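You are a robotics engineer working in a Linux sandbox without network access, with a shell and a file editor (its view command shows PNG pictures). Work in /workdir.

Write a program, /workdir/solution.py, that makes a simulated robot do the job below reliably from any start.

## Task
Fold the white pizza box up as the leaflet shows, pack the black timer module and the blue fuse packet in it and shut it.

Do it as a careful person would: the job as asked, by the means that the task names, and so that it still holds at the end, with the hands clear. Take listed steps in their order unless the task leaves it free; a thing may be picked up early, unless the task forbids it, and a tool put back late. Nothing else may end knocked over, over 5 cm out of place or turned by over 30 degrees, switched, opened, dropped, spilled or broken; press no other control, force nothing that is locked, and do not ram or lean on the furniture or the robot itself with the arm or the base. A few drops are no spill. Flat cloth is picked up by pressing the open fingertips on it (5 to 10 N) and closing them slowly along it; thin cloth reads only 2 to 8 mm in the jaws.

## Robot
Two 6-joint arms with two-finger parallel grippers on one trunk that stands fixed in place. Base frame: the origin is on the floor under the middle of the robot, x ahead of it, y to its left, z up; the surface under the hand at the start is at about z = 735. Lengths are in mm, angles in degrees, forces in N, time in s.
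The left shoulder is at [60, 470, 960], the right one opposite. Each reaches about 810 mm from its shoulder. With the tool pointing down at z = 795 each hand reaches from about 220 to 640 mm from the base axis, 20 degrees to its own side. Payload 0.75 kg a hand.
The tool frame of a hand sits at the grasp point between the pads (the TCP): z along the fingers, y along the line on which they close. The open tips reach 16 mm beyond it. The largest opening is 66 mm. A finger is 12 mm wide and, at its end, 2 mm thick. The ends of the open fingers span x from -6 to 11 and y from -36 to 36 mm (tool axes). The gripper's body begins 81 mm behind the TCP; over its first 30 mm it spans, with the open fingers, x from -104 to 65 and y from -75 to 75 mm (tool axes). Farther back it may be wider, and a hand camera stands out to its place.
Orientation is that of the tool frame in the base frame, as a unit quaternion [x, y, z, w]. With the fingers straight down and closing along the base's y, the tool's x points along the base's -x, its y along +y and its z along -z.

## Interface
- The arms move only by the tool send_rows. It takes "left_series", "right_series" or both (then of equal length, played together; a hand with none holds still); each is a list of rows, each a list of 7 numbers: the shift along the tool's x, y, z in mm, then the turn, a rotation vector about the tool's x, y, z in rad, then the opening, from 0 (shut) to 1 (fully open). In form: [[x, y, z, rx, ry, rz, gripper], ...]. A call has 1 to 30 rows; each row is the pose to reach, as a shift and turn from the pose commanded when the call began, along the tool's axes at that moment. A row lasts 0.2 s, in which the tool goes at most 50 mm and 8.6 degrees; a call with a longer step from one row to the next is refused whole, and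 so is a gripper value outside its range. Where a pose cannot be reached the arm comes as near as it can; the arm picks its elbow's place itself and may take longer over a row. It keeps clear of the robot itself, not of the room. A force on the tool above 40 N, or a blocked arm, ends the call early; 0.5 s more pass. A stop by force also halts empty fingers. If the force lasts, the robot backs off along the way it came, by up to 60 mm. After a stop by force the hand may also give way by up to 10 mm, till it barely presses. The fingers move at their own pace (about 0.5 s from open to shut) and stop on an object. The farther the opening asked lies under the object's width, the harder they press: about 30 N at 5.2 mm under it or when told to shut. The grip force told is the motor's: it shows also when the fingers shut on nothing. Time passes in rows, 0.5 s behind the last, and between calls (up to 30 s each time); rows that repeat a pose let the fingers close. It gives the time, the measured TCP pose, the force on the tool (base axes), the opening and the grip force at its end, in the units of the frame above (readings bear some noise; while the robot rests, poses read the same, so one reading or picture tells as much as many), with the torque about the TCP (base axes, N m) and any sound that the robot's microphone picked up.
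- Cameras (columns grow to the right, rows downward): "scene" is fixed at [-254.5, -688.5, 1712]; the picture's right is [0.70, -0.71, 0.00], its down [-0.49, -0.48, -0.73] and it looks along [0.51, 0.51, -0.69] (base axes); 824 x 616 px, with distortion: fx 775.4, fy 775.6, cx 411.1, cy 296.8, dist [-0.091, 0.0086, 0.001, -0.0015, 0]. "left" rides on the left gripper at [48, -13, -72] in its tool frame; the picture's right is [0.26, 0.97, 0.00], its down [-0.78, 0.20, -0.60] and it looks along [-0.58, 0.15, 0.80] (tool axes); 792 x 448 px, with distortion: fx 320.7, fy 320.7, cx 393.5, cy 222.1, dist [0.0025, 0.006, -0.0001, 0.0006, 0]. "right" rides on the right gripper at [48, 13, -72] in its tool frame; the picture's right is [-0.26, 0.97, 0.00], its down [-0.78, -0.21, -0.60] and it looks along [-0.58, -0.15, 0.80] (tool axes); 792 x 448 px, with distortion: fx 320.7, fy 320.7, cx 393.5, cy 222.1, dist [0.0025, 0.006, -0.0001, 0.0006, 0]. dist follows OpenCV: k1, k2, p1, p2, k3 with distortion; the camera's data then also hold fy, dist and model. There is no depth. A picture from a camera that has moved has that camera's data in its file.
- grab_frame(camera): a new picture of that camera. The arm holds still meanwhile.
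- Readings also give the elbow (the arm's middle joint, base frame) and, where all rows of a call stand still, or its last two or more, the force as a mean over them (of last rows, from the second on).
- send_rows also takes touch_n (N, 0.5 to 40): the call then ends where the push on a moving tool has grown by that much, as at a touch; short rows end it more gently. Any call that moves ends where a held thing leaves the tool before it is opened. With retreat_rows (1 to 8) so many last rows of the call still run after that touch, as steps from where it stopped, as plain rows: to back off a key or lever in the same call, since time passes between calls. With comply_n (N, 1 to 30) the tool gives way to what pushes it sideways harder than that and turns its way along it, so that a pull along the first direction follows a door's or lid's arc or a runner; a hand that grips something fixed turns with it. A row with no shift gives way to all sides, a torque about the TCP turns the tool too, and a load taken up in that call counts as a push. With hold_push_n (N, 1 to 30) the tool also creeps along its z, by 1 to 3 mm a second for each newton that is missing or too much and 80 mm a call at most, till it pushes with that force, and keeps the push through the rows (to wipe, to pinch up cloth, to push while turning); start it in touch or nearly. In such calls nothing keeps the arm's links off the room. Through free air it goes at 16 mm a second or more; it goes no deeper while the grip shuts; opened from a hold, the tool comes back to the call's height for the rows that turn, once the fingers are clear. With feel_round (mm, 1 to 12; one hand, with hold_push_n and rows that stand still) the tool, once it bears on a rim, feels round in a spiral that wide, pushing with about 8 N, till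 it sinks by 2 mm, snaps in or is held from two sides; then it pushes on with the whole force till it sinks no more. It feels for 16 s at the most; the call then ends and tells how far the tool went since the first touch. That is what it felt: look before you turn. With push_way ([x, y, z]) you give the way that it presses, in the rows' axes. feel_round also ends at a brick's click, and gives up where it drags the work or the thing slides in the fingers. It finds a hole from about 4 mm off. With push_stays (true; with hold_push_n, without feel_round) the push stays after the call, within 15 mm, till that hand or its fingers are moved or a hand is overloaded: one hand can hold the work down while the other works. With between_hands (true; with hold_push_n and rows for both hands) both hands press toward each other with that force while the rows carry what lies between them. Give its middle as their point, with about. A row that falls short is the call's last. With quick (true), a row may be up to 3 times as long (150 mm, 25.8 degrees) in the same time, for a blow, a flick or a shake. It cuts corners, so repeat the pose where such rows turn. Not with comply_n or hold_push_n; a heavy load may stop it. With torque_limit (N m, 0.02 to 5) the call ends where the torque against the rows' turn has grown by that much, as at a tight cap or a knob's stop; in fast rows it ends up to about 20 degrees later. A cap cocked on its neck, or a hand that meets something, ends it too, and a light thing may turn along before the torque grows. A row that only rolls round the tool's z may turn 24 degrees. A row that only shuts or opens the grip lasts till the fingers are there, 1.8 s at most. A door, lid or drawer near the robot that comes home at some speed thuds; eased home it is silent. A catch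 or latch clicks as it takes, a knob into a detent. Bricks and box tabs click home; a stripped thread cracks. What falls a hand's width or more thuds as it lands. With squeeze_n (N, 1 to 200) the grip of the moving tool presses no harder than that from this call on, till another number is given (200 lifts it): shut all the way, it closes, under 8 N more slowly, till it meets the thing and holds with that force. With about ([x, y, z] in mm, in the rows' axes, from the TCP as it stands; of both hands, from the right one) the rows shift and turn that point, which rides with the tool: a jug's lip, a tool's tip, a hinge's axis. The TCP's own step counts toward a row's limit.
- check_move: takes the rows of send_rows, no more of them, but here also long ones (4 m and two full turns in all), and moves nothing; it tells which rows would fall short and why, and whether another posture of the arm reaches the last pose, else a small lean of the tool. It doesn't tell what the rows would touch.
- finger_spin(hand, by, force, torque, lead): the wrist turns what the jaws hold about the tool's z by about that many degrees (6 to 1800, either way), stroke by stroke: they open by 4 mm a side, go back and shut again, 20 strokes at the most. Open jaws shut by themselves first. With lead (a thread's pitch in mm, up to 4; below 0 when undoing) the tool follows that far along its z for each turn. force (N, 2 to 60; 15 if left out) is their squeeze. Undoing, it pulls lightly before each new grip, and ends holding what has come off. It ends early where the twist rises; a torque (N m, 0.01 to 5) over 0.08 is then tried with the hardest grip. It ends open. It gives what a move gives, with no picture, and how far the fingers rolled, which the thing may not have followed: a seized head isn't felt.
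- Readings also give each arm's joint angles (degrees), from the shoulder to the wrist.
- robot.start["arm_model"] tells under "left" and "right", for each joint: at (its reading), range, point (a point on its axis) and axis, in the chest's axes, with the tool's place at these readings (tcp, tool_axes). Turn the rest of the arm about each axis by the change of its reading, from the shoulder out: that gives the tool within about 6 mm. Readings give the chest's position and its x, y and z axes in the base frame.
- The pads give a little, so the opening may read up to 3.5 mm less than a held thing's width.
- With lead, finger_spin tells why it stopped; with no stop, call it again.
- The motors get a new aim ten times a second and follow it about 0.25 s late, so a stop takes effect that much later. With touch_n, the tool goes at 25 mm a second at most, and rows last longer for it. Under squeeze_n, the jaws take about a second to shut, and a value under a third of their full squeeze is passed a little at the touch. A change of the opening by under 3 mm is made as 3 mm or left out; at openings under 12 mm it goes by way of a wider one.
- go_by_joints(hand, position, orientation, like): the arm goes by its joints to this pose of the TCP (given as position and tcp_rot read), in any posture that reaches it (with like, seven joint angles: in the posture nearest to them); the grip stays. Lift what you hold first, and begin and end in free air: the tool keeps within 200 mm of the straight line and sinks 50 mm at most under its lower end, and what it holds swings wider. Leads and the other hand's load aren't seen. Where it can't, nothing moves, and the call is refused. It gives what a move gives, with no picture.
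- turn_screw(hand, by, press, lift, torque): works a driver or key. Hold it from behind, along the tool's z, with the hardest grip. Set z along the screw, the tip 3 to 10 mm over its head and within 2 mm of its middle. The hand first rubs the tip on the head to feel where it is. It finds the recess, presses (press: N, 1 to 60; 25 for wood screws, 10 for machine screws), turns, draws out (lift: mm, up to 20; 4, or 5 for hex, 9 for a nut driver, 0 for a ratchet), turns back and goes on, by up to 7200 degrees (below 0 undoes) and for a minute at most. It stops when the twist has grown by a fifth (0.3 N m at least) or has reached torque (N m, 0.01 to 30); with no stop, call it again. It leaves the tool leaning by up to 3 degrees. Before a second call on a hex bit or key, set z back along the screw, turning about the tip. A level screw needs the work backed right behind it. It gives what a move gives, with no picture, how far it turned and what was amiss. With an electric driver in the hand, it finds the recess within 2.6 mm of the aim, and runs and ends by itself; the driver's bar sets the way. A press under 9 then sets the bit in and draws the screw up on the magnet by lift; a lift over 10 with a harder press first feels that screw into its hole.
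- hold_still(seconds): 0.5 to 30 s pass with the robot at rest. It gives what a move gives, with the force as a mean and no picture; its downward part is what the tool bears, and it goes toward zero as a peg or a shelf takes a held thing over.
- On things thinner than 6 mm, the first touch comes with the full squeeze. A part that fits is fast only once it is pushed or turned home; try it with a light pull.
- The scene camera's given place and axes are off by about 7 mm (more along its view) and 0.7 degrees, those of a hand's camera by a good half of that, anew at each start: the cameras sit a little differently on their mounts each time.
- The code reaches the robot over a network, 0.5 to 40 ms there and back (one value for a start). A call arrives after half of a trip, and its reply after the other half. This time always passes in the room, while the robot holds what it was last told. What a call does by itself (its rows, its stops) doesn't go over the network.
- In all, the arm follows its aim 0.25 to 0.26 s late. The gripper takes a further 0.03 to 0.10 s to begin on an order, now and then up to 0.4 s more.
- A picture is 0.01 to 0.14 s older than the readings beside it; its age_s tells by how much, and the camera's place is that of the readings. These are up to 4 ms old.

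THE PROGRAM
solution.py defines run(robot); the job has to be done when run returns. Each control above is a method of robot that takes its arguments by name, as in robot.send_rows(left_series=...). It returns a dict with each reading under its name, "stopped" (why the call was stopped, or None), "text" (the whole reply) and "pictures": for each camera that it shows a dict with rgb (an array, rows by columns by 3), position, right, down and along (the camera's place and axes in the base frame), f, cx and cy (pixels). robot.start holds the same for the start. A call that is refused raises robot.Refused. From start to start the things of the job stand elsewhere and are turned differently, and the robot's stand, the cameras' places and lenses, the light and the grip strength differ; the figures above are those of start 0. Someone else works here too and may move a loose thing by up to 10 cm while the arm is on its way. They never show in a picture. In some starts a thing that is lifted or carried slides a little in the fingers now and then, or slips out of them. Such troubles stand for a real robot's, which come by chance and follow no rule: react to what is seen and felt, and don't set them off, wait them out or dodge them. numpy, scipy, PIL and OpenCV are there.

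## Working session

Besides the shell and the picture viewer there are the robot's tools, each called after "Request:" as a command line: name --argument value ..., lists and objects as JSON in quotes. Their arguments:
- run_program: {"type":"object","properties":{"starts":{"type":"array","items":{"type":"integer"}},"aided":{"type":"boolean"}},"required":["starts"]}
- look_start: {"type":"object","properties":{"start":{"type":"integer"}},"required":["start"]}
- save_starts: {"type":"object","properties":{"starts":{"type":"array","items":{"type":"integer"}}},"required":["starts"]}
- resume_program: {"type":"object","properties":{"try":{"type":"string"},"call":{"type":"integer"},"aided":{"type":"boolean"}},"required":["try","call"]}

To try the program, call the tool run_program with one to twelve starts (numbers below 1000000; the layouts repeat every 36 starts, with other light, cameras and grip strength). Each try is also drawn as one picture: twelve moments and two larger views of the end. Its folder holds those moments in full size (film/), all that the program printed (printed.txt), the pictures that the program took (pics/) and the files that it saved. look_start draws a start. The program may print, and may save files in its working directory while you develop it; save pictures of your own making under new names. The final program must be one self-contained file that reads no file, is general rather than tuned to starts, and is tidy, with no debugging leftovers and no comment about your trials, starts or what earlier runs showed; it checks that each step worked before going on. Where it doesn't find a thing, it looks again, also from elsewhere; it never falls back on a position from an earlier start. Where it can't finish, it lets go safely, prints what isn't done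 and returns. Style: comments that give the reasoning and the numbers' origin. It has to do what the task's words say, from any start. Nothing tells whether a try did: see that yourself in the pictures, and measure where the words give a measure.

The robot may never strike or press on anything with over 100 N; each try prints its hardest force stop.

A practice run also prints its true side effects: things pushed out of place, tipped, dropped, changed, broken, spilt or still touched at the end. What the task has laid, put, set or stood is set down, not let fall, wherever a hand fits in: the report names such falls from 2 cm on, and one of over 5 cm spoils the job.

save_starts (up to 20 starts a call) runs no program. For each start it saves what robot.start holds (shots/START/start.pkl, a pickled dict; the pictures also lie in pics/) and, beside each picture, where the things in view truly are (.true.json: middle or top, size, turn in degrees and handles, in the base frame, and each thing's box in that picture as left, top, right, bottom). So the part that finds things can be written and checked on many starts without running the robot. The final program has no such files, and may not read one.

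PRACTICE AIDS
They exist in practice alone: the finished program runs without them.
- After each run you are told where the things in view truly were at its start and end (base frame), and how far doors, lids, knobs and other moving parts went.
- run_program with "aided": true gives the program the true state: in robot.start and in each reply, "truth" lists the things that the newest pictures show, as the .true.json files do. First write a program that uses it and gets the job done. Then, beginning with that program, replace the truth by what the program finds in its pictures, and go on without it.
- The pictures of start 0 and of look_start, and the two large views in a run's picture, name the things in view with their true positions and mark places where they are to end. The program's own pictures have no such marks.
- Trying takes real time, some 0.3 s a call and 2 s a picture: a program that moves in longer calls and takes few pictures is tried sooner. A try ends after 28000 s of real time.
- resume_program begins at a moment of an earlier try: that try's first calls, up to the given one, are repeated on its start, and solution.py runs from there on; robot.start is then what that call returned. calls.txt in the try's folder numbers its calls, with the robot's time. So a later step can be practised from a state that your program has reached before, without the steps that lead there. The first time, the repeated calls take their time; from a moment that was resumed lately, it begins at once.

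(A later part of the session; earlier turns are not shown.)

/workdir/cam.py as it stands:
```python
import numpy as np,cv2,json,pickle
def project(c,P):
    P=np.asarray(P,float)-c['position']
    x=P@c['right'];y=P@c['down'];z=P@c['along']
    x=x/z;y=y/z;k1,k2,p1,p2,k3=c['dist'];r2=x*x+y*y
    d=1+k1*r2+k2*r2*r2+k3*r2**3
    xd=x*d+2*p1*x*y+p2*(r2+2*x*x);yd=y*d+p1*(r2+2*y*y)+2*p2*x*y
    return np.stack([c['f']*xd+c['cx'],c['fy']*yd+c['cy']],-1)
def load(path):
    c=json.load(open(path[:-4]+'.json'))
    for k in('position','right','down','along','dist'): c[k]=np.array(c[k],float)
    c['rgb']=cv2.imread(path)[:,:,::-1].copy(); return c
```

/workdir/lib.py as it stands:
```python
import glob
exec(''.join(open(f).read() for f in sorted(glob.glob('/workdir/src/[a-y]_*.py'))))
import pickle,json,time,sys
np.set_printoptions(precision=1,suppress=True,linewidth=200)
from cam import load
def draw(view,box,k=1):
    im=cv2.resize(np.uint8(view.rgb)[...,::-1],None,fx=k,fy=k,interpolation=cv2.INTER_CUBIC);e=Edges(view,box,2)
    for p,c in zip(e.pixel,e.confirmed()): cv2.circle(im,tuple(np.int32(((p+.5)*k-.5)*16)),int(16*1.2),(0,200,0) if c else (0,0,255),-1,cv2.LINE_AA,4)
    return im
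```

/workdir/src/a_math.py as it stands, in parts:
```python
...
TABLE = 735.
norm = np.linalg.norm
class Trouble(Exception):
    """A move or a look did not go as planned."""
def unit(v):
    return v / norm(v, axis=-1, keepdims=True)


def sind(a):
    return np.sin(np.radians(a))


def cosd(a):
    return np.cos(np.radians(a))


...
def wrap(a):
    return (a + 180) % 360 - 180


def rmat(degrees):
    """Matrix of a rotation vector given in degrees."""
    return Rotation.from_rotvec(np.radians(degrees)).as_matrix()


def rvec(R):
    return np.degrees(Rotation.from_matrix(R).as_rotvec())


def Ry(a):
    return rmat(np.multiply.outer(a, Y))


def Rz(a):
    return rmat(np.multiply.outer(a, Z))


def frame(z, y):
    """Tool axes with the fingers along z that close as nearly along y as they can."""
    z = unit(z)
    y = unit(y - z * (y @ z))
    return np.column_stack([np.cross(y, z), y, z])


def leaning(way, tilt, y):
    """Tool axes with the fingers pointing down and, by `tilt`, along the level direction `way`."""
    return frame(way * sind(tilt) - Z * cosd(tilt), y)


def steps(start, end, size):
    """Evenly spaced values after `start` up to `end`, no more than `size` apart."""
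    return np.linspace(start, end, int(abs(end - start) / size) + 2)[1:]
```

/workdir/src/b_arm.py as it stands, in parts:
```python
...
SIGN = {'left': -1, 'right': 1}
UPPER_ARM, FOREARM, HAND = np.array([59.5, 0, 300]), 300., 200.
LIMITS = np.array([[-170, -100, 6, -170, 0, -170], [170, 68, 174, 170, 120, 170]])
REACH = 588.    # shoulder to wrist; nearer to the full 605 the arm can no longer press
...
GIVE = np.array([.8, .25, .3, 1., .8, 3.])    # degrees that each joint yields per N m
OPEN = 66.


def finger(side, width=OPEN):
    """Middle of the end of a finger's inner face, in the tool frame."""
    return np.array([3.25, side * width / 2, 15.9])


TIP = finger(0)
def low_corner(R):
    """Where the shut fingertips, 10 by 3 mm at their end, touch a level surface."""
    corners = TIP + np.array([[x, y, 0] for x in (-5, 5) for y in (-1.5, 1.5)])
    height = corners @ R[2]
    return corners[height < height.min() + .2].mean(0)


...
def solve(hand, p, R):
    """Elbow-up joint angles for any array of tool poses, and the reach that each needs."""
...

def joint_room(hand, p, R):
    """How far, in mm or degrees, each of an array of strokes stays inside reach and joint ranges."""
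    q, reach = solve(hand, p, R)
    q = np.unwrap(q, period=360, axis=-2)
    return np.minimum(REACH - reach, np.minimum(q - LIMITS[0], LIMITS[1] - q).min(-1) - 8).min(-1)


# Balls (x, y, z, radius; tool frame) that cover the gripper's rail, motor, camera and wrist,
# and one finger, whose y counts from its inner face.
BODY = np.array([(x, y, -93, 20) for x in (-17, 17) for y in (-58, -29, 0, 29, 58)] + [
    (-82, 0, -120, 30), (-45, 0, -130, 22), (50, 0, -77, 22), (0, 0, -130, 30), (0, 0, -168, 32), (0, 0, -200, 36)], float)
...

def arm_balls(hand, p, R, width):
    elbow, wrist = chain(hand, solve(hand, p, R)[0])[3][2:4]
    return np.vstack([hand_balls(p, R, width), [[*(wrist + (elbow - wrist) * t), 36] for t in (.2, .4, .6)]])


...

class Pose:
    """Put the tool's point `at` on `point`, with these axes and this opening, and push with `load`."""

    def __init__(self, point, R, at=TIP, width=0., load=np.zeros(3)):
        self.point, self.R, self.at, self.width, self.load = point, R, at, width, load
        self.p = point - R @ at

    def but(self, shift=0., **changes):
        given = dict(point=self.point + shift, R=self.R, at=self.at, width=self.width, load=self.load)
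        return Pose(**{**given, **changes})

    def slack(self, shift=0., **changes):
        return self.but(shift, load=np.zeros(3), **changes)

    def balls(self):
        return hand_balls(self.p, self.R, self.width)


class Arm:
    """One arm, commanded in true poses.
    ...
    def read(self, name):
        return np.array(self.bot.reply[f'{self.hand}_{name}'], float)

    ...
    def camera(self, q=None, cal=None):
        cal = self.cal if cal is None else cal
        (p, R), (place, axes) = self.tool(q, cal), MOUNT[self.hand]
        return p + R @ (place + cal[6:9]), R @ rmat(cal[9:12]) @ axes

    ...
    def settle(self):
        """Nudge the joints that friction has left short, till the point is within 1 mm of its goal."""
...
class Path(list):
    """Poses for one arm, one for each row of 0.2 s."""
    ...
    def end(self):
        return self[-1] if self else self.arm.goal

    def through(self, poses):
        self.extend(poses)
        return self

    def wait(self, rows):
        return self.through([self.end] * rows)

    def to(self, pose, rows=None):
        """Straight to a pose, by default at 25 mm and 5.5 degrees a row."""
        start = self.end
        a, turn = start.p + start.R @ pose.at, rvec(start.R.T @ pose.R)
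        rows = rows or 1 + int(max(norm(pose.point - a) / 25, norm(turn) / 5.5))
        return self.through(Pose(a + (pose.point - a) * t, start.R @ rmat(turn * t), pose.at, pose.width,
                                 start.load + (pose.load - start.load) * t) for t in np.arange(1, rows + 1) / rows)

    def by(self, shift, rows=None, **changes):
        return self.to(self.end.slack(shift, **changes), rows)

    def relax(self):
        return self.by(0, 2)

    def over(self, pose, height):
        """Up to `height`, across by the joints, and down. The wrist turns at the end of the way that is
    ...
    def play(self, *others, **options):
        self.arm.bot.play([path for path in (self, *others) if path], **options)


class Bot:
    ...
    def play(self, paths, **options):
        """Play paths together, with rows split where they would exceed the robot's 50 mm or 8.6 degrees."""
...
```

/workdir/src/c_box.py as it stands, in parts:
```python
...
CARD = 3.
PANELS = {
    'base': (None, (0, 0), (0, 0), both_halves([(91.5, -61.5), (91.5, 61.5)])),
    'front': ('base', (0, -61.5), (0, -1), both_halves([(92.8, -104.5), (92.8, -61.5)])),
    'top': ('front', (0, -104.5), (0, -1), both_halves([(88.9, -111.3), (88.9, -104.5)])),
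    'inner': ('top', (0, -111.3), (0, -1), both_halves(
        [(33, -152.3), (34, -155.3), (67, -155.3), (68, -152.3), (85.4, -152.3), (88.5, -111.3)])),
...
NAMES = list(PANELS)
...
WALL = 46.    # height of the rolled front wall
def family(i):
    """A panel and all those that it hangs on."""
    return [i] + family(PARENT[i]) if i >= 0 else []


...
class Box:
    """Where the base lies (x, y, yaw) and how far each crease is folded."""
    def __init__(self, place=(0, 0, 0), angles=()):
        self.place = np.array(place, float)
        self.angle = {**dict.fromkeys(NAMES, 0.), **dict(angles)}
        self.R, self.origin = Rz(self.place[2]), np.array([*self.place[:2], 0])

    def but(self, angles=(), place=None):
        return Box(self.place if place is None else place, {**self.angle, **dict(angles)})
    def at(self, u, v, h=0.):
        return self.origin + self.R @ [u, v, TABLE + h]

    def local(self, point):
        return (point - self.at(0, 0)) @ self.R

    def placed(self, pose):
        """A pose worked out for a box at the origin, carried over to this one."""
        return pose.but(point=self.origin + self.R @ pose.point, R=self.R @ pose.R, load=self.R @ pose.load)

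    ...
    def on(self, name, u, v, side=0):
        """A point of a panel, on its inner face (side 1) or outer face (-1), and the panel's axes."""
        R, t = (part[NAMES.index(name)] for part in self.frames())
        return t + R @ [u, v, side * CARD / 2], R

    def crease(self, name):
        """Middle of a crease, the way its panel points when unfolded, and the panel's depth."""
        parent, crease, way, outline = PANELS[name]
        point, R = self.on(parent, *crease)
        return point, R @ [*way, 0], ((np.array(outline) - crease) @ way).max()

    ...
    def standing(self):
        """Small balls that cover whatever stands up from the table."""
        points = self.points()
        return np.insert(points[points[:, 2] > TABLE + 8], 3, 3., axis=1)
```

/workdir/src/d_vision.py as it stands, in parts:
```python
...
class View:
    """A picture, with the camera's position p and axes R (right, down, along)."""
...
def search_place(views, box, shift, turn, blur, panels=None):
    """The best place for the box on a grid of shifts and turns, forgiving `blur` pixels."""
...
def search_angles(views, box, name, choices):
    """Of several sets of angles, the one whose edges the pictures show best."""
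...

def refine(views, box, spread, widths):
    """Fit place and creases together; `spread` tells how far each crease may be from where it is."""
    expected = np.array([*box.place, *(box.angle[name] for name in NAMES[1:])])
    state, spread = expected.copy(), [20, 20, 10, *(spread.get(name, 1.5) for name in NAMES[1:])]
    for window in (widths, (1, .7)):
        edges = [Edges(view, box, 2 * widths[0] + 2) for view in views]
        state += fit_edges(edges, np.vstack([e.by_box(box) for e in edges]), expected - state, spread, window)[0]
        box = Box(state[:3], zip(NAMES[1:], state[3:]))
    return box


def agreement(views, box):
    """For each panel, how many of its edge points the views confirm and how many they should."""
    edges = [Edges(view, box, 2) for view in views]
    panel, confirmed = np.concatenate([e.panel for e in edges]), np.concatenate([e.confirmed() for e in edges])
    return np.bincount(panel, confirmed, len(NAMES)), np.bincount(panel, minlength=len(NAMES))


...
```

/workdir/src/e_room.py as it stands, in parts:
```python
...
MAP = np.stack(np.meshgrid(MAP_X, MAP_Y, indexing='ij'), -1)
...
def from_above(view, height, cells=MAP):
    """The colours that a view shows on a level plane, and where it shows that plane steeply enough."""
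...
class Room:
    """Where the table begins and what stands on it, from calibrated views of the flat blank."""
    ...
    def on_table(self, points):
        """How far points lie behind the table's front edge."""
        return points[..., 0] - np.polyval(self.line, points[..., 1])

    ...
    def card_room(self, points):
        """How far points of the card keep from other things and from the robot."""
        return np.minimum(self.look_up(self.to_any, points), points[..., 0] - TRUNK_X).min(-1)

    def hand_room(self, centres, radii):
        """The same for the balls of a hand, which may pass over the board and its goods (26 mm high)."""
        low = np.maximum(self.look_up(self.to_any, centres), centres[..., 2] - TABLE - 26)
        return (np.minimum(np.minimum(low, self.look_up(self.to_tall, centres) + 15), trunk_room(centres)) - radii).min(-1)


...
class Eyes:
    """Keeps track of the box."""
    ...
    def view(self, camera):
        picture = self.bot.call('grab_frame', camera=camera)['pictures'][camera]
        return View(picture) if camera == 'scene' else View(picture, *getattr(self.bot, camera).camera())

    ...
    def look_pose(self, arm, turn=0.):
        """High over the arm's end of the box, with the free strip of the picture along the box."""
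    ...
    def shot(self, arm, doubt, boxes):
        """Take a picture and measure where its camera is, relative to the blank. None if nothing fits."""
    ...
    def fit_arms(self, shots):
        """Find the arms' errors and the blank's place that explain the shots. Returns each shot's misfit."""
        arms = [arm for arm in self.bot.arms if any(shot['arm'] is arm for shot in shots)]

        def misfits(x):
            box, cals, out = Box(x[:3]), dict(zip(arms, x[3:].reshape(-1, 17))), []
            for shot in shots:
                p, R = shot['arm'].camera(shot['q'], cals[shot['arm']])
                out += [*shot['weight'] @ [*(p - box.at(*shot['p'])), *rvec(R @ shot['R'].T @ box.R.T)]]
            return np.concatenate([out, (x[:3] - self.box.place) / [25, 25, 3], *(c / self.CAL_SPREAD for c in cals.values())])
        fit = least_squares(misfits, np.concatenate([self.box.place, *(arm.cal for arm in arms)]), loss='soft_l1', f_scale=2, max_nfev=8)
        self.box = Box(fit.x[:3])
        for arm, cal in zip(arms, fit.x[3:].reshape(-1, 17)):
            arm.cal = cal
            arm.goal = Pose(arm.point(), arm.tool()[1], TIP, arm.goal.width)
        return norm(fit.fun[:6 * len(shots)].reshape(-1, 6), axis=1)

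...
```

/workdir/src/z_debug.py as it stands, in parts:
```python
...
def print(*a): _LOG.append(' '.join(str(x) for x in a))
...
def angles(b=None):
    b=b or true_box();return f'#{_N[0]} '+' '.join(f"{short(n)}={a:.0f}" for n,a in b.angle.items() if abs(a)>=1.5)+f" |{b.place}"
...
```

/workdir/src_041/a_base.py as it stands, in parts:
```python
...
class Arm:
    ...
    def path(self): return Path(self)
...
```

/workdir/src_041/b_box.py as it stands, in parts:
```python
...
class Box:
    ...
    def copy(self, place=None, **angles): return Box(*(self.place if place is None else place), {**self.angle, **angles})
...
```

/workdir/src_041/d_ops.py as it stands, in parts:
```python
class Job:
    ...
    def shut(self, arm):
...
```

```bash
cd /workdir; cat >> lib.py <<'EOF'
class Replay:
    """Plays back a recorded try, whatever the arguments."""
    class Refused(Exception): pass
    def __init__(s,run):
        s.dir=glob.glob(f'/workdir/runs/{run}*')[0]; s.rec=pickle.load(open(s.dir+'/rec.pkl','rb')); s.i=0
        s.pics=[p for p in sorted(glob.glob(s.dir+'/pics/*.png'),key=lambda p:int(p.split('/')[-1].split('_')[0])) if not p.split('/')[-1].startswith('000')]; s.k=0
        s.start=dict(s.rec[0][2])
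    def __getattr__(s,name):
        def f(**kw):
            while s.rec[s.i][0]!=name and (name=='grab_frame' or s.rec[s.i][0]!='grab_frame'): s.i+=1
            k,a,r=s.rec[s.i]
            if k!=name: return dict(s.last)
            if name=='send_rows':
                while s.i+1<len(s.rec) and s.rec[s.i+1][0]=='send_rows': s.i+=1
                k,a,r=s.rec[s.i]
            s.i+=1; r=dict(r)
            if name=='grab_frame': r['pictures']={a['camera']:load(s.pics[s.k])}; s.k+=1
            else: s.last=r
            return r
        return f
def frames_of(run):
    """All grabbed pictures of a try: (call, camera, picture, last readings, truth so far)."""
    r=Replay(run); out=[]; reply={}; truth={}
    for i,(k,a,x) in enumerate(r.rec):
        reply={**reply,**x}
        for e in x.get('truth') or []: truth={**truth,e['name'].replace('white pizza box ',''):dict(e,n=i+1)}
        if k=='grab_frame': out.append((i+1,a['camera'],r.pics[r.k],reply,truth)); r.k+=1
    return out
EOF
cat > tmp/t1.py <<'EOF'
import sys;sys.path.insert(0,'/workdir')
from lib import *
F=frames_of('042_start33')
class B: pass
bot=B();bot.reply=F[1][3];bot.left,bot.right=Arm(bot,'left'),Arm(bot,'right');bot.arms=bot.left,bot.right
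E=Eyes(bot);E.box=Box((401,39,-3));shots=[]
for n,c,p,reply,_ in F[1:11]:
    bot.reply=reply;arm=getattr(bot,c);pic=load(p)
    E.view=lambda cam:View(pic,*arm.camera())
    s=E.shot(arm,70 if len(shots)<2 else 30,lambda v:[E.box])
    if s: shots.append(s);m=E.fit_arms(shots)
    print(n,arm.q,pic['age_s'],s and [x.sum() for x in agreement([s['view']],E.box)],m,E.box.place)
for _ in range(3): print(E.fit_arms(shots),E.box.place,bot.left.cal)
for s in shots:
    p,R=s['arm'].camera(s['q']);print(p-E.box.at(*s['p']),rvec(R@s['R'].T@E.box.R.T)*10, np.sqrt(np.diag(np.linalg.inv(s['weight'].T@s['weight'])))*10)
EOF
python3 tmp/t1.py
```

```text
6 [39.  15.3 73.7  0.  91.1 49.9] 0.038 [np.float64(120.0), np.int64(120)] [6.5] [401.   39.   -2.9]
9 [  41.9   13.   116.1    0.3   31.6 -151. ] 0.033 [np.float64(107.0), np.int64(116)] [6.7 4.8] [401.   39.1  -2.7]
11 [  79.    24.6   92.9  -42.7   74.6 -148.7] 0.031 [np.float64(42.0), np.int64(123)] [3.8 2.2 5.6] [402.1  38.1  -4.3]
13 [  51.2   49.6   47.8    0.9   83.1 -119.5] 0.048 [np.float64(46.0), np.int64(109)] [0.7 0.7 0.9 1. ] [404.5  38.8  -3.8]
15 [43.1 27.  87.8  0.5 65.9  1.6] 0.039 [np.float64(67.0), np.int64(116)] [1.2 0.9 0.8 1.2 1. ] [405.7  39.8  -3.6]
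17 [ 45.1  -9.7 124.2  -0.4  46.    4. ] 0.037 [np.float64(147.0), np.int64(168)] [1.2 0.8 0.9 1.2 1.1 0.8] [406.6  40.5  -3.5]
19 [ 82.9  13.3 111.5 -43.9  71.5   9.7] 0.041 [np.float64(187.0), np.int64(187)] [0.9 1.1 1.6 1.9 1.1 0.8 1.9] [407.   41.2  -3.3]
22 [ 42.5  38.8  71.   21.8  65.6 130.7] 0.023 [np.float64(107.0), np.int64(133)] [1.5 1.  1.9 1.6 1.3 1.  2.1 2. ] [408.1  41.6  -3.2]
24 [ 71.3  38.5  53.  -19.3  84.8 141.2] 0.04 [np.float64(180.0), np.int64(181)] [1.6 1.1 1.6 1.7 1.2 1.1 2.2 2.  0.8] [408.5  41.8  -3.1]
26 [ 43.8  12.  116.3   0.6  32.5 151.6] 0.038 [np.float64(87.0), np.int64(87)] [1.6 1.  1.5 1.8 1.3 1.2 2.2 2.1 0.8 1.4] [408.8  42.1  -3.1]
[1.6 1.  1.5 1.8 1.3 1.2 2.2 2.1 0.8 1.4] [409.   42.3  -3.1] [-0.1 -0.2 -1.  -0.9 -0.1 -1.3  4.5 -3.  -5.9 -0.   0.1  0.  -0.  -0.  -1.2  0.2  0.5]
[1.6 1.  1.5 1.8 1.3 1.2 2.2 2.1 0.8 1.4] [409.1  42.4  -3.1] [-0.1 -0.2 -1.  -0.9 -0.1 -1.3  4.5 -3.  -5.9 -0.   0.1  0.  -0.  -0.  -1.2  0.2  0.5]
[1.6 1.  1.5 1.8 1.3 1.2 2.2 2.1 0.8 1.4] [409.2  42.5  -3. ] [-0.1 -0.2 -1.  -0.9 -0.1 -1.3  4.5 -3.  -5.9 -0.   0.1  0.  -0.  -0.  -1.2  0.2  0.5]
[ 0.4  1.2 -0.1] [-0.4  0.   0.2] [20.3 10.4  7.4  1.6  3.   1.1]
[-0.1  0.3 -0.2] [-0.8 -0.3  0.3] [5.2 4.3 3.6 1.1 1.3 1.1]
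[-0.1  0.5 -0.2] [ 0.7 -0.8 -0.2] [5.1 6.3 7.9 1.5 1.4 1.1]
[-0.3 -0.5 -0.2] [-0.3 -0.4  0.3] [5.6 3.9 3.7 1.1 1.4 1.1]
[-0.2  0.1 -0.4] [-0.1 -0.3 -0.3] [6.  5.1 3.3 1.2 1.3 1.1]
[ 0.2  0.4 -0.1] [0.4 0.7 0.2] [5.3 5.5 4.9 1.2 1.2 1.1]
[-0.3 -0.5  0.9] [0.  0.8 0.4] [3.6 4.6 5.1 1.1 1.1 1.1]
[ 0.3 -0.5  0.4] [-0.2  0.7  0.2] [5.1 3.6 3.3 1.1 1.3 1. ]
[ 0.1 -0.1 -0.1] [ 0.7 -0.1 -0.5] [5.9 4.2 5.5 1.1 1.3 1.1]
[-0.5  0.2 -0. ] [ 0.4 -2.  -0.2] [9.8 6.5 4.5 1.7 2.1 1.2]
```

```bash
cd /workdir; python3 - <<'EOF'
s=open('src/e_room.py').read()
s=s.replace(", loss='soft_l1', f_scale=2, max_nfev=8)",", method='lm')")
open('src/e_room.py','w').write(s)
EOF
cat > tmp/t2.py <<'EOF'
import sys;sys.path.insert(0,'/workdir')
from lib import *
ims=[]
for run in sys.argv[1:]:
    F=frames_of(run)
    class B: pass
    bot=B();bot.reply=F[1][3];bot.left,bot.right=Arm(bot,'left'),Arm(bot,'right');bot.arms=bot.left,bot.right
    b=F[20][4]['white pizza box'];E=Eyes(bot);E.box=Box((*b['centre'][:2],b['yaw']));shots=[];t=time.time()
    for part in (F[1:11],F[11:21]):
        own=[]
        for n,c,p,reply,_ in part:
            bot.reply=reply;arm=getattr(bot,c);pic=load(p)
            E.view=lambda cam:View(pic,*arm.camera())
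            s=E.shot(arm,70 if len(own)<2 else 30,lambda v:[E.box])
            if s: own.append(s);m=E.fit_arms(own)
        shots+=own
    print(E.fit_arms(shots),E.box.place,b['centre'],b['yaw'],time.time()-t);print(bot.left.cal,bot.right.cal)
    for shot in shots: shot['view'].p, shot['view'].R = E.box.at(*shot['p']), E.box.R @ shot['R']
    room=Room([s['view'] for s in shots],E.box);print(room.line,room.board)
    acc=np.zeros((*MAP.shape[:2],3));w=np.zeros(MAP.shape[:2])
    for s in shots:
        c,i,cl=from_above(s['view'],0);acc+=c*(i&cl)[...,None];w+=i&cl
    im=np.uint8(acc/np.maximum(w,1)[...,None])[...,::-1].copy();im2=im.copy()
    im2[room.to_any==0]=(0,160,255);im2[room.to_tall==0]=(0,0,255);im2[np.abs(room.on_table(MAP))<2]=(255,0,0)
    ims.append(cv2.resize(np.hstack([im[::-1,::-1],im2[::-1,::-1]]),None,fx=2,fy=2))
cv2.imwrite('tmp/o.png',np.vstack(ims))
EOF
python3 tmp/t2.py 042_start33 042_start17
```

```text
[1.6 1.1 1.5 1.7 1.3 1.2 2.2 2.1 0.8 1.4 1.4 1.3 1.7 0.8 1.3 1.1 1.4 1.3 1.4 2.1] [402.   38.2  -3.9] [401.0, 39.0, 736.0] -3.0 2.548231363296509
[ 0.7 -0.2 -1.  -0.9 -0.1 -1.3  4.4 -3.  -5.9 -0.   0.1  0.  -1.1  0.7 -1.2  0.2  0.5] [-1.  -0.4  0.3  2.   0.5 -2.2  3.   0.2 -8.9  0.2  0.5 -0.1  0.6 -0.4 -1.9  0.3  0.2]
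[  0.  269.7] [ 400. -296.]
[1.1 1.8 0.9 1.5 1.5 0.7 2.1 1.4 1.4 0.8 2.1 2.3 1.3 1.1 1.6 1.4 0.9 1.4 1.9 1.2] [476.3  26.7  -2.2] [475.0, 30.0, 736.0] -2.0 2.3764264583587646
[ 0.9  0.1 -0.  -1.1 -1.7 -2.4 -2.3 -1.9 -2.2 -0.6  0.1  0.1 -0.4 -0.9  1.9  0.3 -0.2] [-0.1 -0.3  0.  -1.4  1.2  0.3 -1.6  0.1  8.1  0.1  0.1  0.   0.3  0.9  0.6 -0.   0.3]
[  0.  369.6] [ 530. -268.]
```

View /workdir/tmp/o.png

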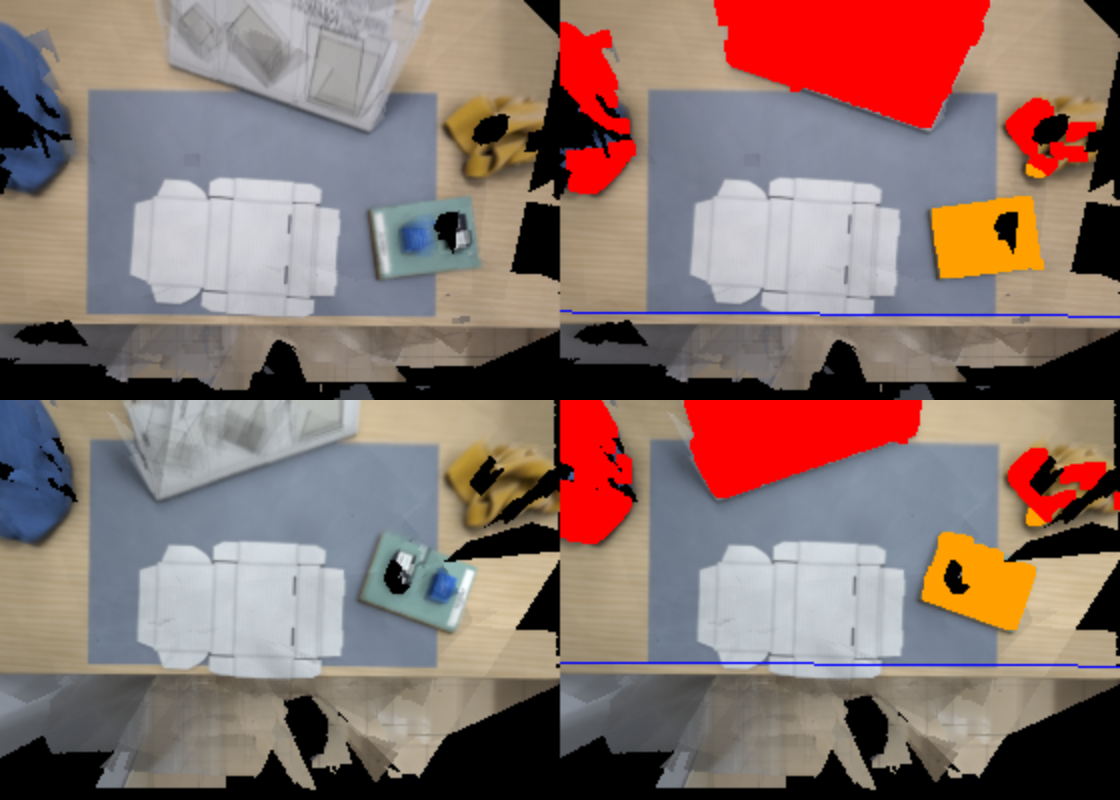

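```bash
cd /workdir; for r in 029 030 031 036 037 038 040 041; do d=$(ls -d runs/${r}_*|head -1); echo "== $d"; sed -n '/^def main/,$p' $d/solution.py | cut -c1-260; done; sed -n '/^class Path/,/^class Bot/p' src_041/a_base.py | cut -c1-200
```

```text
== runs/029_start33
def main(robot):
    J=cheat(robot);J.edge=245
    J.slide((410,115,47));print(angles())
    J.lift_rest('side-','side+',J.L);J.see();print(angles())
    J.lift_rest('side+','side-',J.R);J.see();print(angles())
    J.fold('side-',J.R,[(20,0),(40,0)],140,10);J.see()
    J.fold('side+',J.L,[(-20,0),(-40,0)],140,10);J.see();print(angles())
    for n in ("front ear+","front ear-","back ear-","back ear+"):
        J.fold_ear(n);J.see();print(angles())
    J.park(J.L).play(J.park(J.R));J.see();print(angles())
== runs/030_start33
def main(robot):
    J=cheat(robot);J.edge=245;J.see()
    for n in ("front ear+","front ear-","back ear-","back ear+"):
        J.fold_ear(n);J.see();print(angles())
    J.park(J.L).play(J.park(J.R));J.see();print(angles())
== runs/031_start33
def main(robot):
    J=cheat(robot);J.edge=245;J.see()
    J.park(J.L).play(J.park(J.R))
    J.slide((390,70,10));print(angles())
    for n in ("back ear-","back ear+"):
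        J.fold_ear(n,J.L);J.see();print(angles())
    J.slide((390,50,-10));print(angles())
    J.prebend('front',J.L,[('side-',-115,40),('side+',115,40)],[(0,-88)]);J.see();print(angles())
    J.roll_front(J.R);J.see();print(angles())
    J.park(J.L).play(J.park(J.R));J.see();print(angles())
== runs/036_start33
def main(robot):
    J=cheat(robot);J.edge=245;L,R=J.L,J.R;R.grip=0;L.grip=0;J.see(L);J.see(R);print(angles())
    spot=J.box.at(-72,-55,49);p=R.point()
    L.path().to(spot,load=-Z*20,n=4).wait(2).play();J.log('press',L,TIP)
    for F in (8,14,20,26):
        R.path().to(p,load=-Z*F,n=2).wait(3).play();J.log(f'slide {F} {R.width}',R,TIP)
    for F in (26,31):
        L.path().to(spot,load=-Z*F,n=2).wait(3).play();J.log(f'press {F}',L,TIP)
    R.path().to(R.point(),n=3).to(grip=1,n=3).play();J.log('open',R,TIP)
    L.path().to(n=3).by(Z*30-J.box.U*20).play();J.log('off',R,TIP)
== runs/037_start33
def main(robot):
    J=cheat(robot);J.edge=245;L,R=J.L,J.R;J.see(L);J.see(R);print(angles())
    L.path().add(L.point(),grip=0).by(Z*30-J.box.U*20).play()
    R.path().to(grip=.6,n=3).wait(1).by(Z*60).play(squeeze_n=200);J.log('open',R,TIP)
    J.park(L).play(J.park(R));J.see();print(angles())
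    J.slide((450,-30,20));print(angles())
    J.prebend('flap',R,[('side-',-115,35),('side+',115,35)],[(0,238)]);J.see(L);print(angles())
    J.fold('flap',L,[(0,140),(0,125),(-40,130)],170,15);J.see(L);print(angles())
    J.park(L).play(J.park(R));J.see();print(angles())
    J.prebend('wing+',L,[('flap',-55,240)],[(106,170)]);J.see(L);print(angles())
== runs/038_start33
def main(robot):
    J=cheat(robot);J.edge=245;L,R=J.L,J.R;J.see(L);J.see(R);print(angles())
    J.prebend('wing+',R,[('front',-65,-84)],[(106,170)],50);J.see(L);print(angles())
    J.prebend('wing-',R,[('front',65,-84)],[(-106,170)],50);J.see(L);print(angles())
    J.fold('wing+',L,[(-20,130),(-50,130),(10,125)],155,12);J.see(L);print(angles())
    J.park(L).play(J.park(R));J.see()
    J.fold('wing-',R,[(10,150),(30,170),(10,130)],155,12);J.see(R);print(angles())
    J.park(L).play(J.park(R));J.see();print(angles())
== runs/040_start33
def main(robot):
    J=cheat(robot);J.edge=245;L,R=J.L,J.R;J.see(L);J.see(R);print(angles())
    J.fold('flap',L,[(0,140),(0,125),(-40,130)],97,8);J.see(L);print(angles())
    J.park(L).play(J.park(R));J.see()
    J.prebend('wing+',R,[('front',-65,-84)],[(106,170)],50);J.see(R);print(angles())
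    J.prebend('wing-',R,[('front',65,-84)],[(-106,170)],50);J.see(R);print(angles())
    J.fold('wing+',L,[(-20,130),(-50,130),(10,125)],155,12);J.see(L);print(angles())
    J.fold('wing-',R,[(10,150),(30,170),(10,130)],160,12);J.see(R);print(angles())
    J.park(L).play(J.park(R));J.see();print(angles())
    J.raise_lid(L);J.see(L);print(angles())
    J.park(L).play(J.park(R));J.see();print(angles())
    J.shut(L);J.park(L).play(J.park(R));J.bot.hold(10);J.see(L);print(angles())
== runs/041_start33
def main(robot):
    J=cheat(robot);J.edge=245;L,R=J.L,J.R;J.see(L);J.see(R);print(angles())
    J.park(L).play(J.park(R));J.see()
    J.prebend('wing+',R,[('front',-65,-84)],[(106,170)],50);J.see(R);print(angles())
    J.prebend('wing-',R,[('front',65,-84)],[(-106,170)],50);J.see(R);print(angles())
    J.fold('wing+',L,[(-20,130),(-50,130),(10,125)],155,12);J.see(L);print(angles())
    J.fold('wing-',R,[(10,150),(30,170),(10,130)],160,12);J.see(R);print(angles())
    J.park(L).play(J.park(R));J.see();print(angles())
    J.raise_lid(L);J.see(L);print(angles())
    J.park(L).play(J.park(R));J.see();print(angles())
    J.shut(L);J.park(L).play(J.park(R));J.bot.hold(10);J.see(L);print(angles())
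class Path(list):
    def __init__(self, arm):
        self.arm = arm; self.end = (*arm.goal, arm.grip, arm.load, TIP)
    def add(self, point, R=None, at=None, grip=None, load=(0, 0, 0)):
        p0, R0, g0, l0, a0 = self.end
        R = R0 if R is None else R; at = a0 if at is None else at
        self.end = (point - R @ at, R, g0 if grip is None else grip, np.asarray(load, float), at)
        self.append(self.end); return self
    def to(self, point=None, R=None, at=None, grip=None, load=(0, 0, 0), step=25., n=None):
        p0, R0, g0, l0, a0 = self.end; at = a0 if at is None else at
        a = p0 + R0 @ at; b = a if point is None else np.asarray(point, float); R = R0 if R is None else R
        w = rvec(R0.T @ R); far = max(np.linalg.norm(b - a), np.linalg.norm(b - R @ at - p0))
        n = n or max(1, int(np.ceil(max(far / step, np.degrees(np.linalg.norm(w)) / 5.5))))
        for t in np.arange(1, n + 1) / n:
            self.add(a + (b - a) * t, R0 @ rmat(w * t), at, grip, l0 + (np.asarray(load) - l0) * t)
        return self
    def by(self, d, **k):
        p, R, _, _, at = self.end; at = k.get('at', at); return self.to(p + R @ at + d, **k)
    def wait(self, n):
        self.extend([self.end] * n); return self
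    def over(self, point, R, at=TIP, grip=None, high=75.):
        """Up, across and down again; the wrist turns as it would between the two postures."""
        arm = self.arm; arm.trim[:] = 0
        p0, R0 = self.end[:2]; a = p0 + R0 @ TIP; b = point - R @ at + R @ TIP
        a[2] = max(a[2], TABLE + high); b[2] = max(b[2], TABLE + high)
        self.to(a, at=TIP)
        q0 = arm.joints_for(a - R0 @ TIP, R0, arm.q)[0]; q1 = arm.joints_for(b - R @ TIP, R)[0]
        roll = (q1[5] - q0[5]) + (q1[3] - q0[3]) * cosd((q0[4] + q1[4]) / 2) - (q1[0] - q0[0])
        lean = rmat(np.cross(R0[:, 2], R[:, 2]) / max(np.sinc(np.arccos(np.clip(R0[:, 2] @ R[:, 2], -1, 1)) / np.pi), 1e-6))
        twist = np.degrees(rvec((lean @ R0).T @ R)[2]); twist += 360 * round((SIGN[arm.hand] * roll - twist) / 360)
        w = rvec(lean); n = int(max(1, np.ceil(max(np.linalg.norm(b - a) / 30, np.hypot(np.degrees(np.linalg.norm(w)), twist) / 6.5))))
        for t in np.arange(1, n + 1) / n: self.add(a + (b - a) * t, rmat(w * t) @ R0 @ Rz(twist * t), TIP, grip)
        return self.to(point, R, at)
    def play(self, *others, **opt): return self.arm.bot.play({p.arm: p for p in (self, *others) if len(p)}, **opt)

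class Bot:
```

```bash
cd /workdir; python3 - <<'EOF'
s=open('src/b_arm.py').read()
old=s[s.index('def joint_room'):s.index('# Balls (x, y, z')]
new='''def joint_room(hand, p, R):
    """How far, in mm or degrees, each of an array of strokes stays inside reach and joint ranges,
    less a little for a wrist that has to turn far."""
    q, reach = solve(hand, p, R)
    q = np.unwrap(q, period=360, axis=-2)
    room = np.minimum(REACH - reach, np.minimum(q - LIMITS[0], LIMITS[1] - q).min(-1) - 8).min(-1)
    return np.minimum(room, AMPLE) - (np.abs(q[..., 3]) / 20 + np.abs(q[..., 5]) / 50).mean(-1)


'''
s=s.replace(old,new)
s=s.replace("OPEN = 66.\n","OPEN = 66.\nAMPLE = 25.    # more room than this is no better\n")
old=s[s.index('def arm_balls'):s.index('class Pose')]
new='''def gaps(A, B):
    """Least distance between each of the sets of balls A and each of the sets B."""
    a, b = A.reshape(-1, 4), B.reshape(-1, 4)
    return (cdist(a[:, :3], b[:, :3]) - a[:, 3:] - b[:, 3]).reshape(*A.shape[:2], *B.shape[:2]).min((1, 3), initial=99)


'''
s=s.replace(old,new)
open('src/b_arm.py','w').write(s)

s=open('src/c_box.py').read()
s=s.replace('''        self.R, self.origin = Rz(self.place[2]), np.array([*self.place[:2], 0])
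''','''        self.R, self.origin = Rz(self.place[2]), np.array([*self.place[:2], 0])
        self.U, self.V = self.R.T[:2]
''')
open('src/c_box.py','w').write(s)
EOF
cat > src/f_plan.py <<'EOF'


# ---------------------------------------------------------------- choosing a way and a place
class Strokes:
    """The ways in which one hand could do its part: for each a cost and a few poses of the stroke.

    `card` are balls that the hand has to keep clear of. A hand that `presses` needs the table under
    its tip and keeps its fingers clear too.
    """

    def __init__(self, costs, stroke, card, presses=False):
        self.ways, self.cost, self.presses = list(costs), np.array(list(costs.values()), float), presses
        self.poses = [stroke(*way) for way in self.ways]
        self.p, self.R, self.point, self.balls = (
            np.array([[part(pose) for pose in poses] for poses in self.poses])
            for part in (lambda x: x.p, lambda x: x.R, lambda x: x.point, Pose.balls))
        body = self.balls[:, :, :len(BODY)]
        near = (self.balls if presses else body).reshape(len(self.ways), -1, 4)
        # The balls are about 10 mm fuller than the fingers and the corners of the body.
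        self.clear = 10 + np.minimum((body[..., 2] - body[..., 3]).min((1, 2)) - TABLE, gaps(near, card[None])[:, 0])

    def gaps_to(self, other):
        """Least distance between the two hands for each pair of ways; a hand with one pose stands still."""
        last = other.balls.shape[1] - 1
        return np.min([gaps(self.balls[:, k], other.balls[:, min(k, last)]) for k in range(self.balls.shape[1])], 0)

    def rate(self, room, hand, places):
        """For each place of the box and each way: the room that it has, and how far its wrist keeps to its side."""
        turn, origin = Rz(places[:, 2]), places * [1, 1, 0]
        p, point = (origin[:, None, None] + np.einsum('nij,wkj->nwki', turn, x) for x in (self.p, self.point))
        R = turn[:, None, None] @ self.R
        score = np.minimum(joint_room(hand, p, R), self.clear)
        if self.presses:
            score = np.minimum(score, room.on_table(point).min(-1) + 15)
        n, w = np.nonzero(score > -30)
        balls = self.balls.reshape(len(self.ways), -1, 4)[w]
        centres = origin[n, None] + balls[..., :3] @ turn[n].transpose(0, 2, 1)
        score[n, w] = np.minimum(score[n, w], room.hand_room(centres, balls[..., 3]) + 8)
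        return score, ((p - HAND * R[..., 2])[..., 1] * -SIGN[hand]).min(-1)


class Team:
    """The strokes of the working hand, and those of the other hand for each thing that it has to do."""

    def __init__(self, work, *helps, hands=('left', 'right')):
        self.work, self.helps, self.hands = work, helps, hands
        self.gaps = [work.gaps_to(strokes) + 5 for strokes in helps]

    def rate(self, room, places):
        """For each place: the best score, and the hand, the way and the helping ways that give it."""
        rows, options = np.arange(len(places)), []
        for index, hand in enumerate(self.hands):
            (score, side), picks = self.work.rate(room, hand, places), []
            for strokes, gap in zip(self.helps, self.gaps):
                own, own_side = strokes.rate(room, 'left' if hand == 'right' else 'right', places)
                # With the wrists 50 mm apart sideways the forearms cannot cross.
                pair = np.minimum(np.minimum(own[:, None], gap), side[..., None] + own_side[:, None] - 50) - strokes.cost
                picks.append(pair.argmax(2))
                score = np.minimum(score, pair.max(2))
            score = score - self.work.cost
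            way = score.argmax(1)
            options.append(np.column_stack([score[rows, way], 0 * rows + index, way, *(pick[rows, way] for pick in picks)]))
        best = np.array(options)[np.array(options)[..., 0].argmax(0), rows]
        return best[:, 0], best[:, 1:].astype(int)

    def scores(self, room, places):
        return np.concatenate([self.rate(room, places[i:i + 100])[0] for i in range(0, len(places), 100)])

    def choose(self, room, place):
        """Score, working hand, its way and the helping ways at one place."""
        (score,), ((hand, way, *picks),) = self.rate(room, np.array([place], float))
        return score, self.hands[hand], self.work.ways[way], [s.ways[i] for s, i in zip(self.helps, picks)]


def fingertip(point, direction, tilt, roll):
    """The shut fingers on a point, leaning toward a compass direction."""
    way = Rz(direction) @ X
    R = leaning(way, tilt, np.cross(Z, way)) @ Rz(roll)
    return Pose(point, R, low_corner(R))


def fingertip_ways(spots, directions=range(0, 360, 30), tilts=(15, 27, 40), rolls=(0, 90, -90)):
    """A lean of 27 degrees presses best; the first spots are the better ones."""
    return {(spot, direction, tilt, roll): i + abs(tilt - 27) / 8 for i, spot in enumerate(spots)
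            for direction, tilt, roll in product(directions, tilts, rolls)}


GOOD, ENOUGH = 9., 1.    # scores for a place to slide to, and for one to work at
GRID = np.stack(np.meshgrid(np.arange(300, 581, 20.), np.arange(-160, 201, 20.), np.arange(-180, 180, 10.), indexing='ij'), -1)
PLACES = GRID.reshape(-1, 3)
SLIDE_MM = np.array([1, 1, 2.5])    # how far the ends of the box go per mm and per degree


def difference(a, b):
    return np.concatenate([(a - b)[..., :2], wrap(a - b)[..., 2:]], -1)


def lying_room(room, box, places):
    """How well the box would lie at these places: clear of other things and well on the table."""
    here = box.but(place=(0, 0, 0))
    points = np.vstack([here.at(0, 0), here.at(0, 110), here.points()[::2]])
    points = (places * [1, 1, 0])[:, None] + points @ Rz(places[:, 2]).transpose(0, 2, 1)
    return np.minimum(room.card_room(points), (room.on_table(points[:, :2]) - [45, 0]).min(-1))


def routes(room, box):
    """Length of the shortest slide from where the box lies to each place of the grid, and each one's forerunner."""
    tight = np.maximum(14 - lying_room(room, box, PLACES), 0)
    index, edges = np.arange(len(PLACES)).reshape(GRID.shape[:3]), []
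    for step in product((-1, 0, 1), repeat=3):
        a, b = index.ravel(), np.roll(index, step, (0, 1, 2)).ravel()
        length = norm(difference(PLACES[a], PLACES[b]) * SLIDE_MM, axis=1)
        # Tight places are not ruled out but dear, since the box may start in one.
        edges.append(np.column_stack([a, b, length * (1 + (tight[a] + tight[b]) ** 2 / 100)])[(0 < length) & (length < 40)])
    a, b, cost = np.vstack(edges).T
    start = norm(difference(PLACES, box.place) * SLIDE_MM, axis=1).argmin()
    length, before = dijkstra(coo_matrix((cost, (a.astype(int), b.astype(int)))), indices=start, return_predecessors=True)
    return np.where(tight > 0, np.inf, length), before


def best_place(room, box, coming):
    """The place of the grid that serves the longest run of the coming steps and is not far to slide to."""
    worth = -routes(room, box)[0]
    alive = np.flatnonzero(worth > -900)
    for i, step in enumerate(coming):
        if not step.done(box) or i == 0:
            score = step.team(box).scores(room, PLACES[alive])
            good = score >= (GOOD if i else min(GOOD, score.max() - 2))
            if i == 0:
                worth[np.setdiff1d(np.arange(len(worth)), alive[good])] = -np.inf
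            alive = alive[good]
            # One step more without a slide is worth about 100 mm of sliding.
            worth[alive] += 60 + 4 * score[good]
            box = box.but(step.result)
        if not len(alive):
            break
    return worth.argmax()
EOF
cat > src/g_steps.py <<'EOF'


# ---------------------------------------------------------------- the steps
# A crease that was folded to some angle and held there for about 10 s springs back to
# 0.68 times that angle less 12 degrees. All folds overshoot by that rule.
SKEWS = {(sign, skew): abs(skew) / 5 for sign in (1, -1) for skew in (0, -15, 15, -30, 30)}
RAISED = 7.    # degrees at which a fingertip fits under a panel's free edge


def swept(boxes):
    return np.vstack([box.standing() for box in boxes])


def scoop(edge, d, slope, tilt, sign, skew, under):
    """The outer finger of the open hand on the lower corner of a free edge that points along d,
    its tip `under` mm past that corner but 2 mm off the table."""
    down = -d * sind(tilt + 5) - Z * cosd(tilt + 5)
    corner = edge - (Z * cosd(slope) - d * sind(slope)) * CARD / 2
    depth = np.clip((corner[2] - TABLE - 2 - abs(skew) / 12) / -down[2], 0, under)
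    return Pose(corner + down * depth, leaning(-d, tilt, sign * d) @ Ry(skew), finger(sign), OPEN)


class Step:
    """One hand works on the card while the other holds the box down with a fingertip.

    A step tells whether it is `done`, which creases it changes and to what (`result`), the `ways`
    to do it, the working hand's `pose` at each stage, and the `spots` on which to hold.
    """
    push, ways, name = 14., SKEWS, ''

    def __str__(self):
        return f'{type(self).__name__.lower()} {self.name}'.strip()

    def moving_card(self, box):
        return swept([box, box.but(self.result)])

    def work(self, box):
        return Strokes(self.ways, lambda *way: [self.pose(box, a, *way) for a in self.stages(box)], box.standing())

    def holds(self, box):
        return Strokes(fingertip_ways(self.spots), lambda spot, *way: [fingertip(box.at(*spot, CARD), *way)],
                       self.moving_card(box), presses=True)

    def team(self, box):
        box = box.but(place=(0, 0, 0))
        return Team(self.work(box), self.holds(box))

    def perform(self, eyes, hand, way, helps):
        self.eyes, self.bot, self.way, self.helps = eyes, eyes.bot, way, helps
        self.arm = getattr(self.bot, hand)
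        self.helper = self.bot.other(self.arm)
        self.run()

    @property
    def box(self):
        return self.eyes.box

    def at(self, a, **details):
        return self.pose(self.box, a, *self.way, **details)

    def hold_pose(self):
        spot, *way = self.helps[0]
        return self.box.placed(fingertip(Box().at(*spot, CARD), *way))

    def engage(self, hover):
        """Bring both hands over the box, make sure that it is still there, and hold it down."""
        height = self.eyes.headroom()
        Path(self.arm).over(hover, height).play(Path(self.helper).over(self.hold_pose().slack(Z * 22), height))
        self.eyes.glance(self.helper)
        hold = self.hold_pose()
        Path(self.helper).to(hold.slack(Z * 6), 2).to(hold.but(load=-Z * self.push), 4).play()
        self.eyes.glance(self.arm, self.loose())

    def loose(self):
        """The creases that holding the box down may change."""
        return ()

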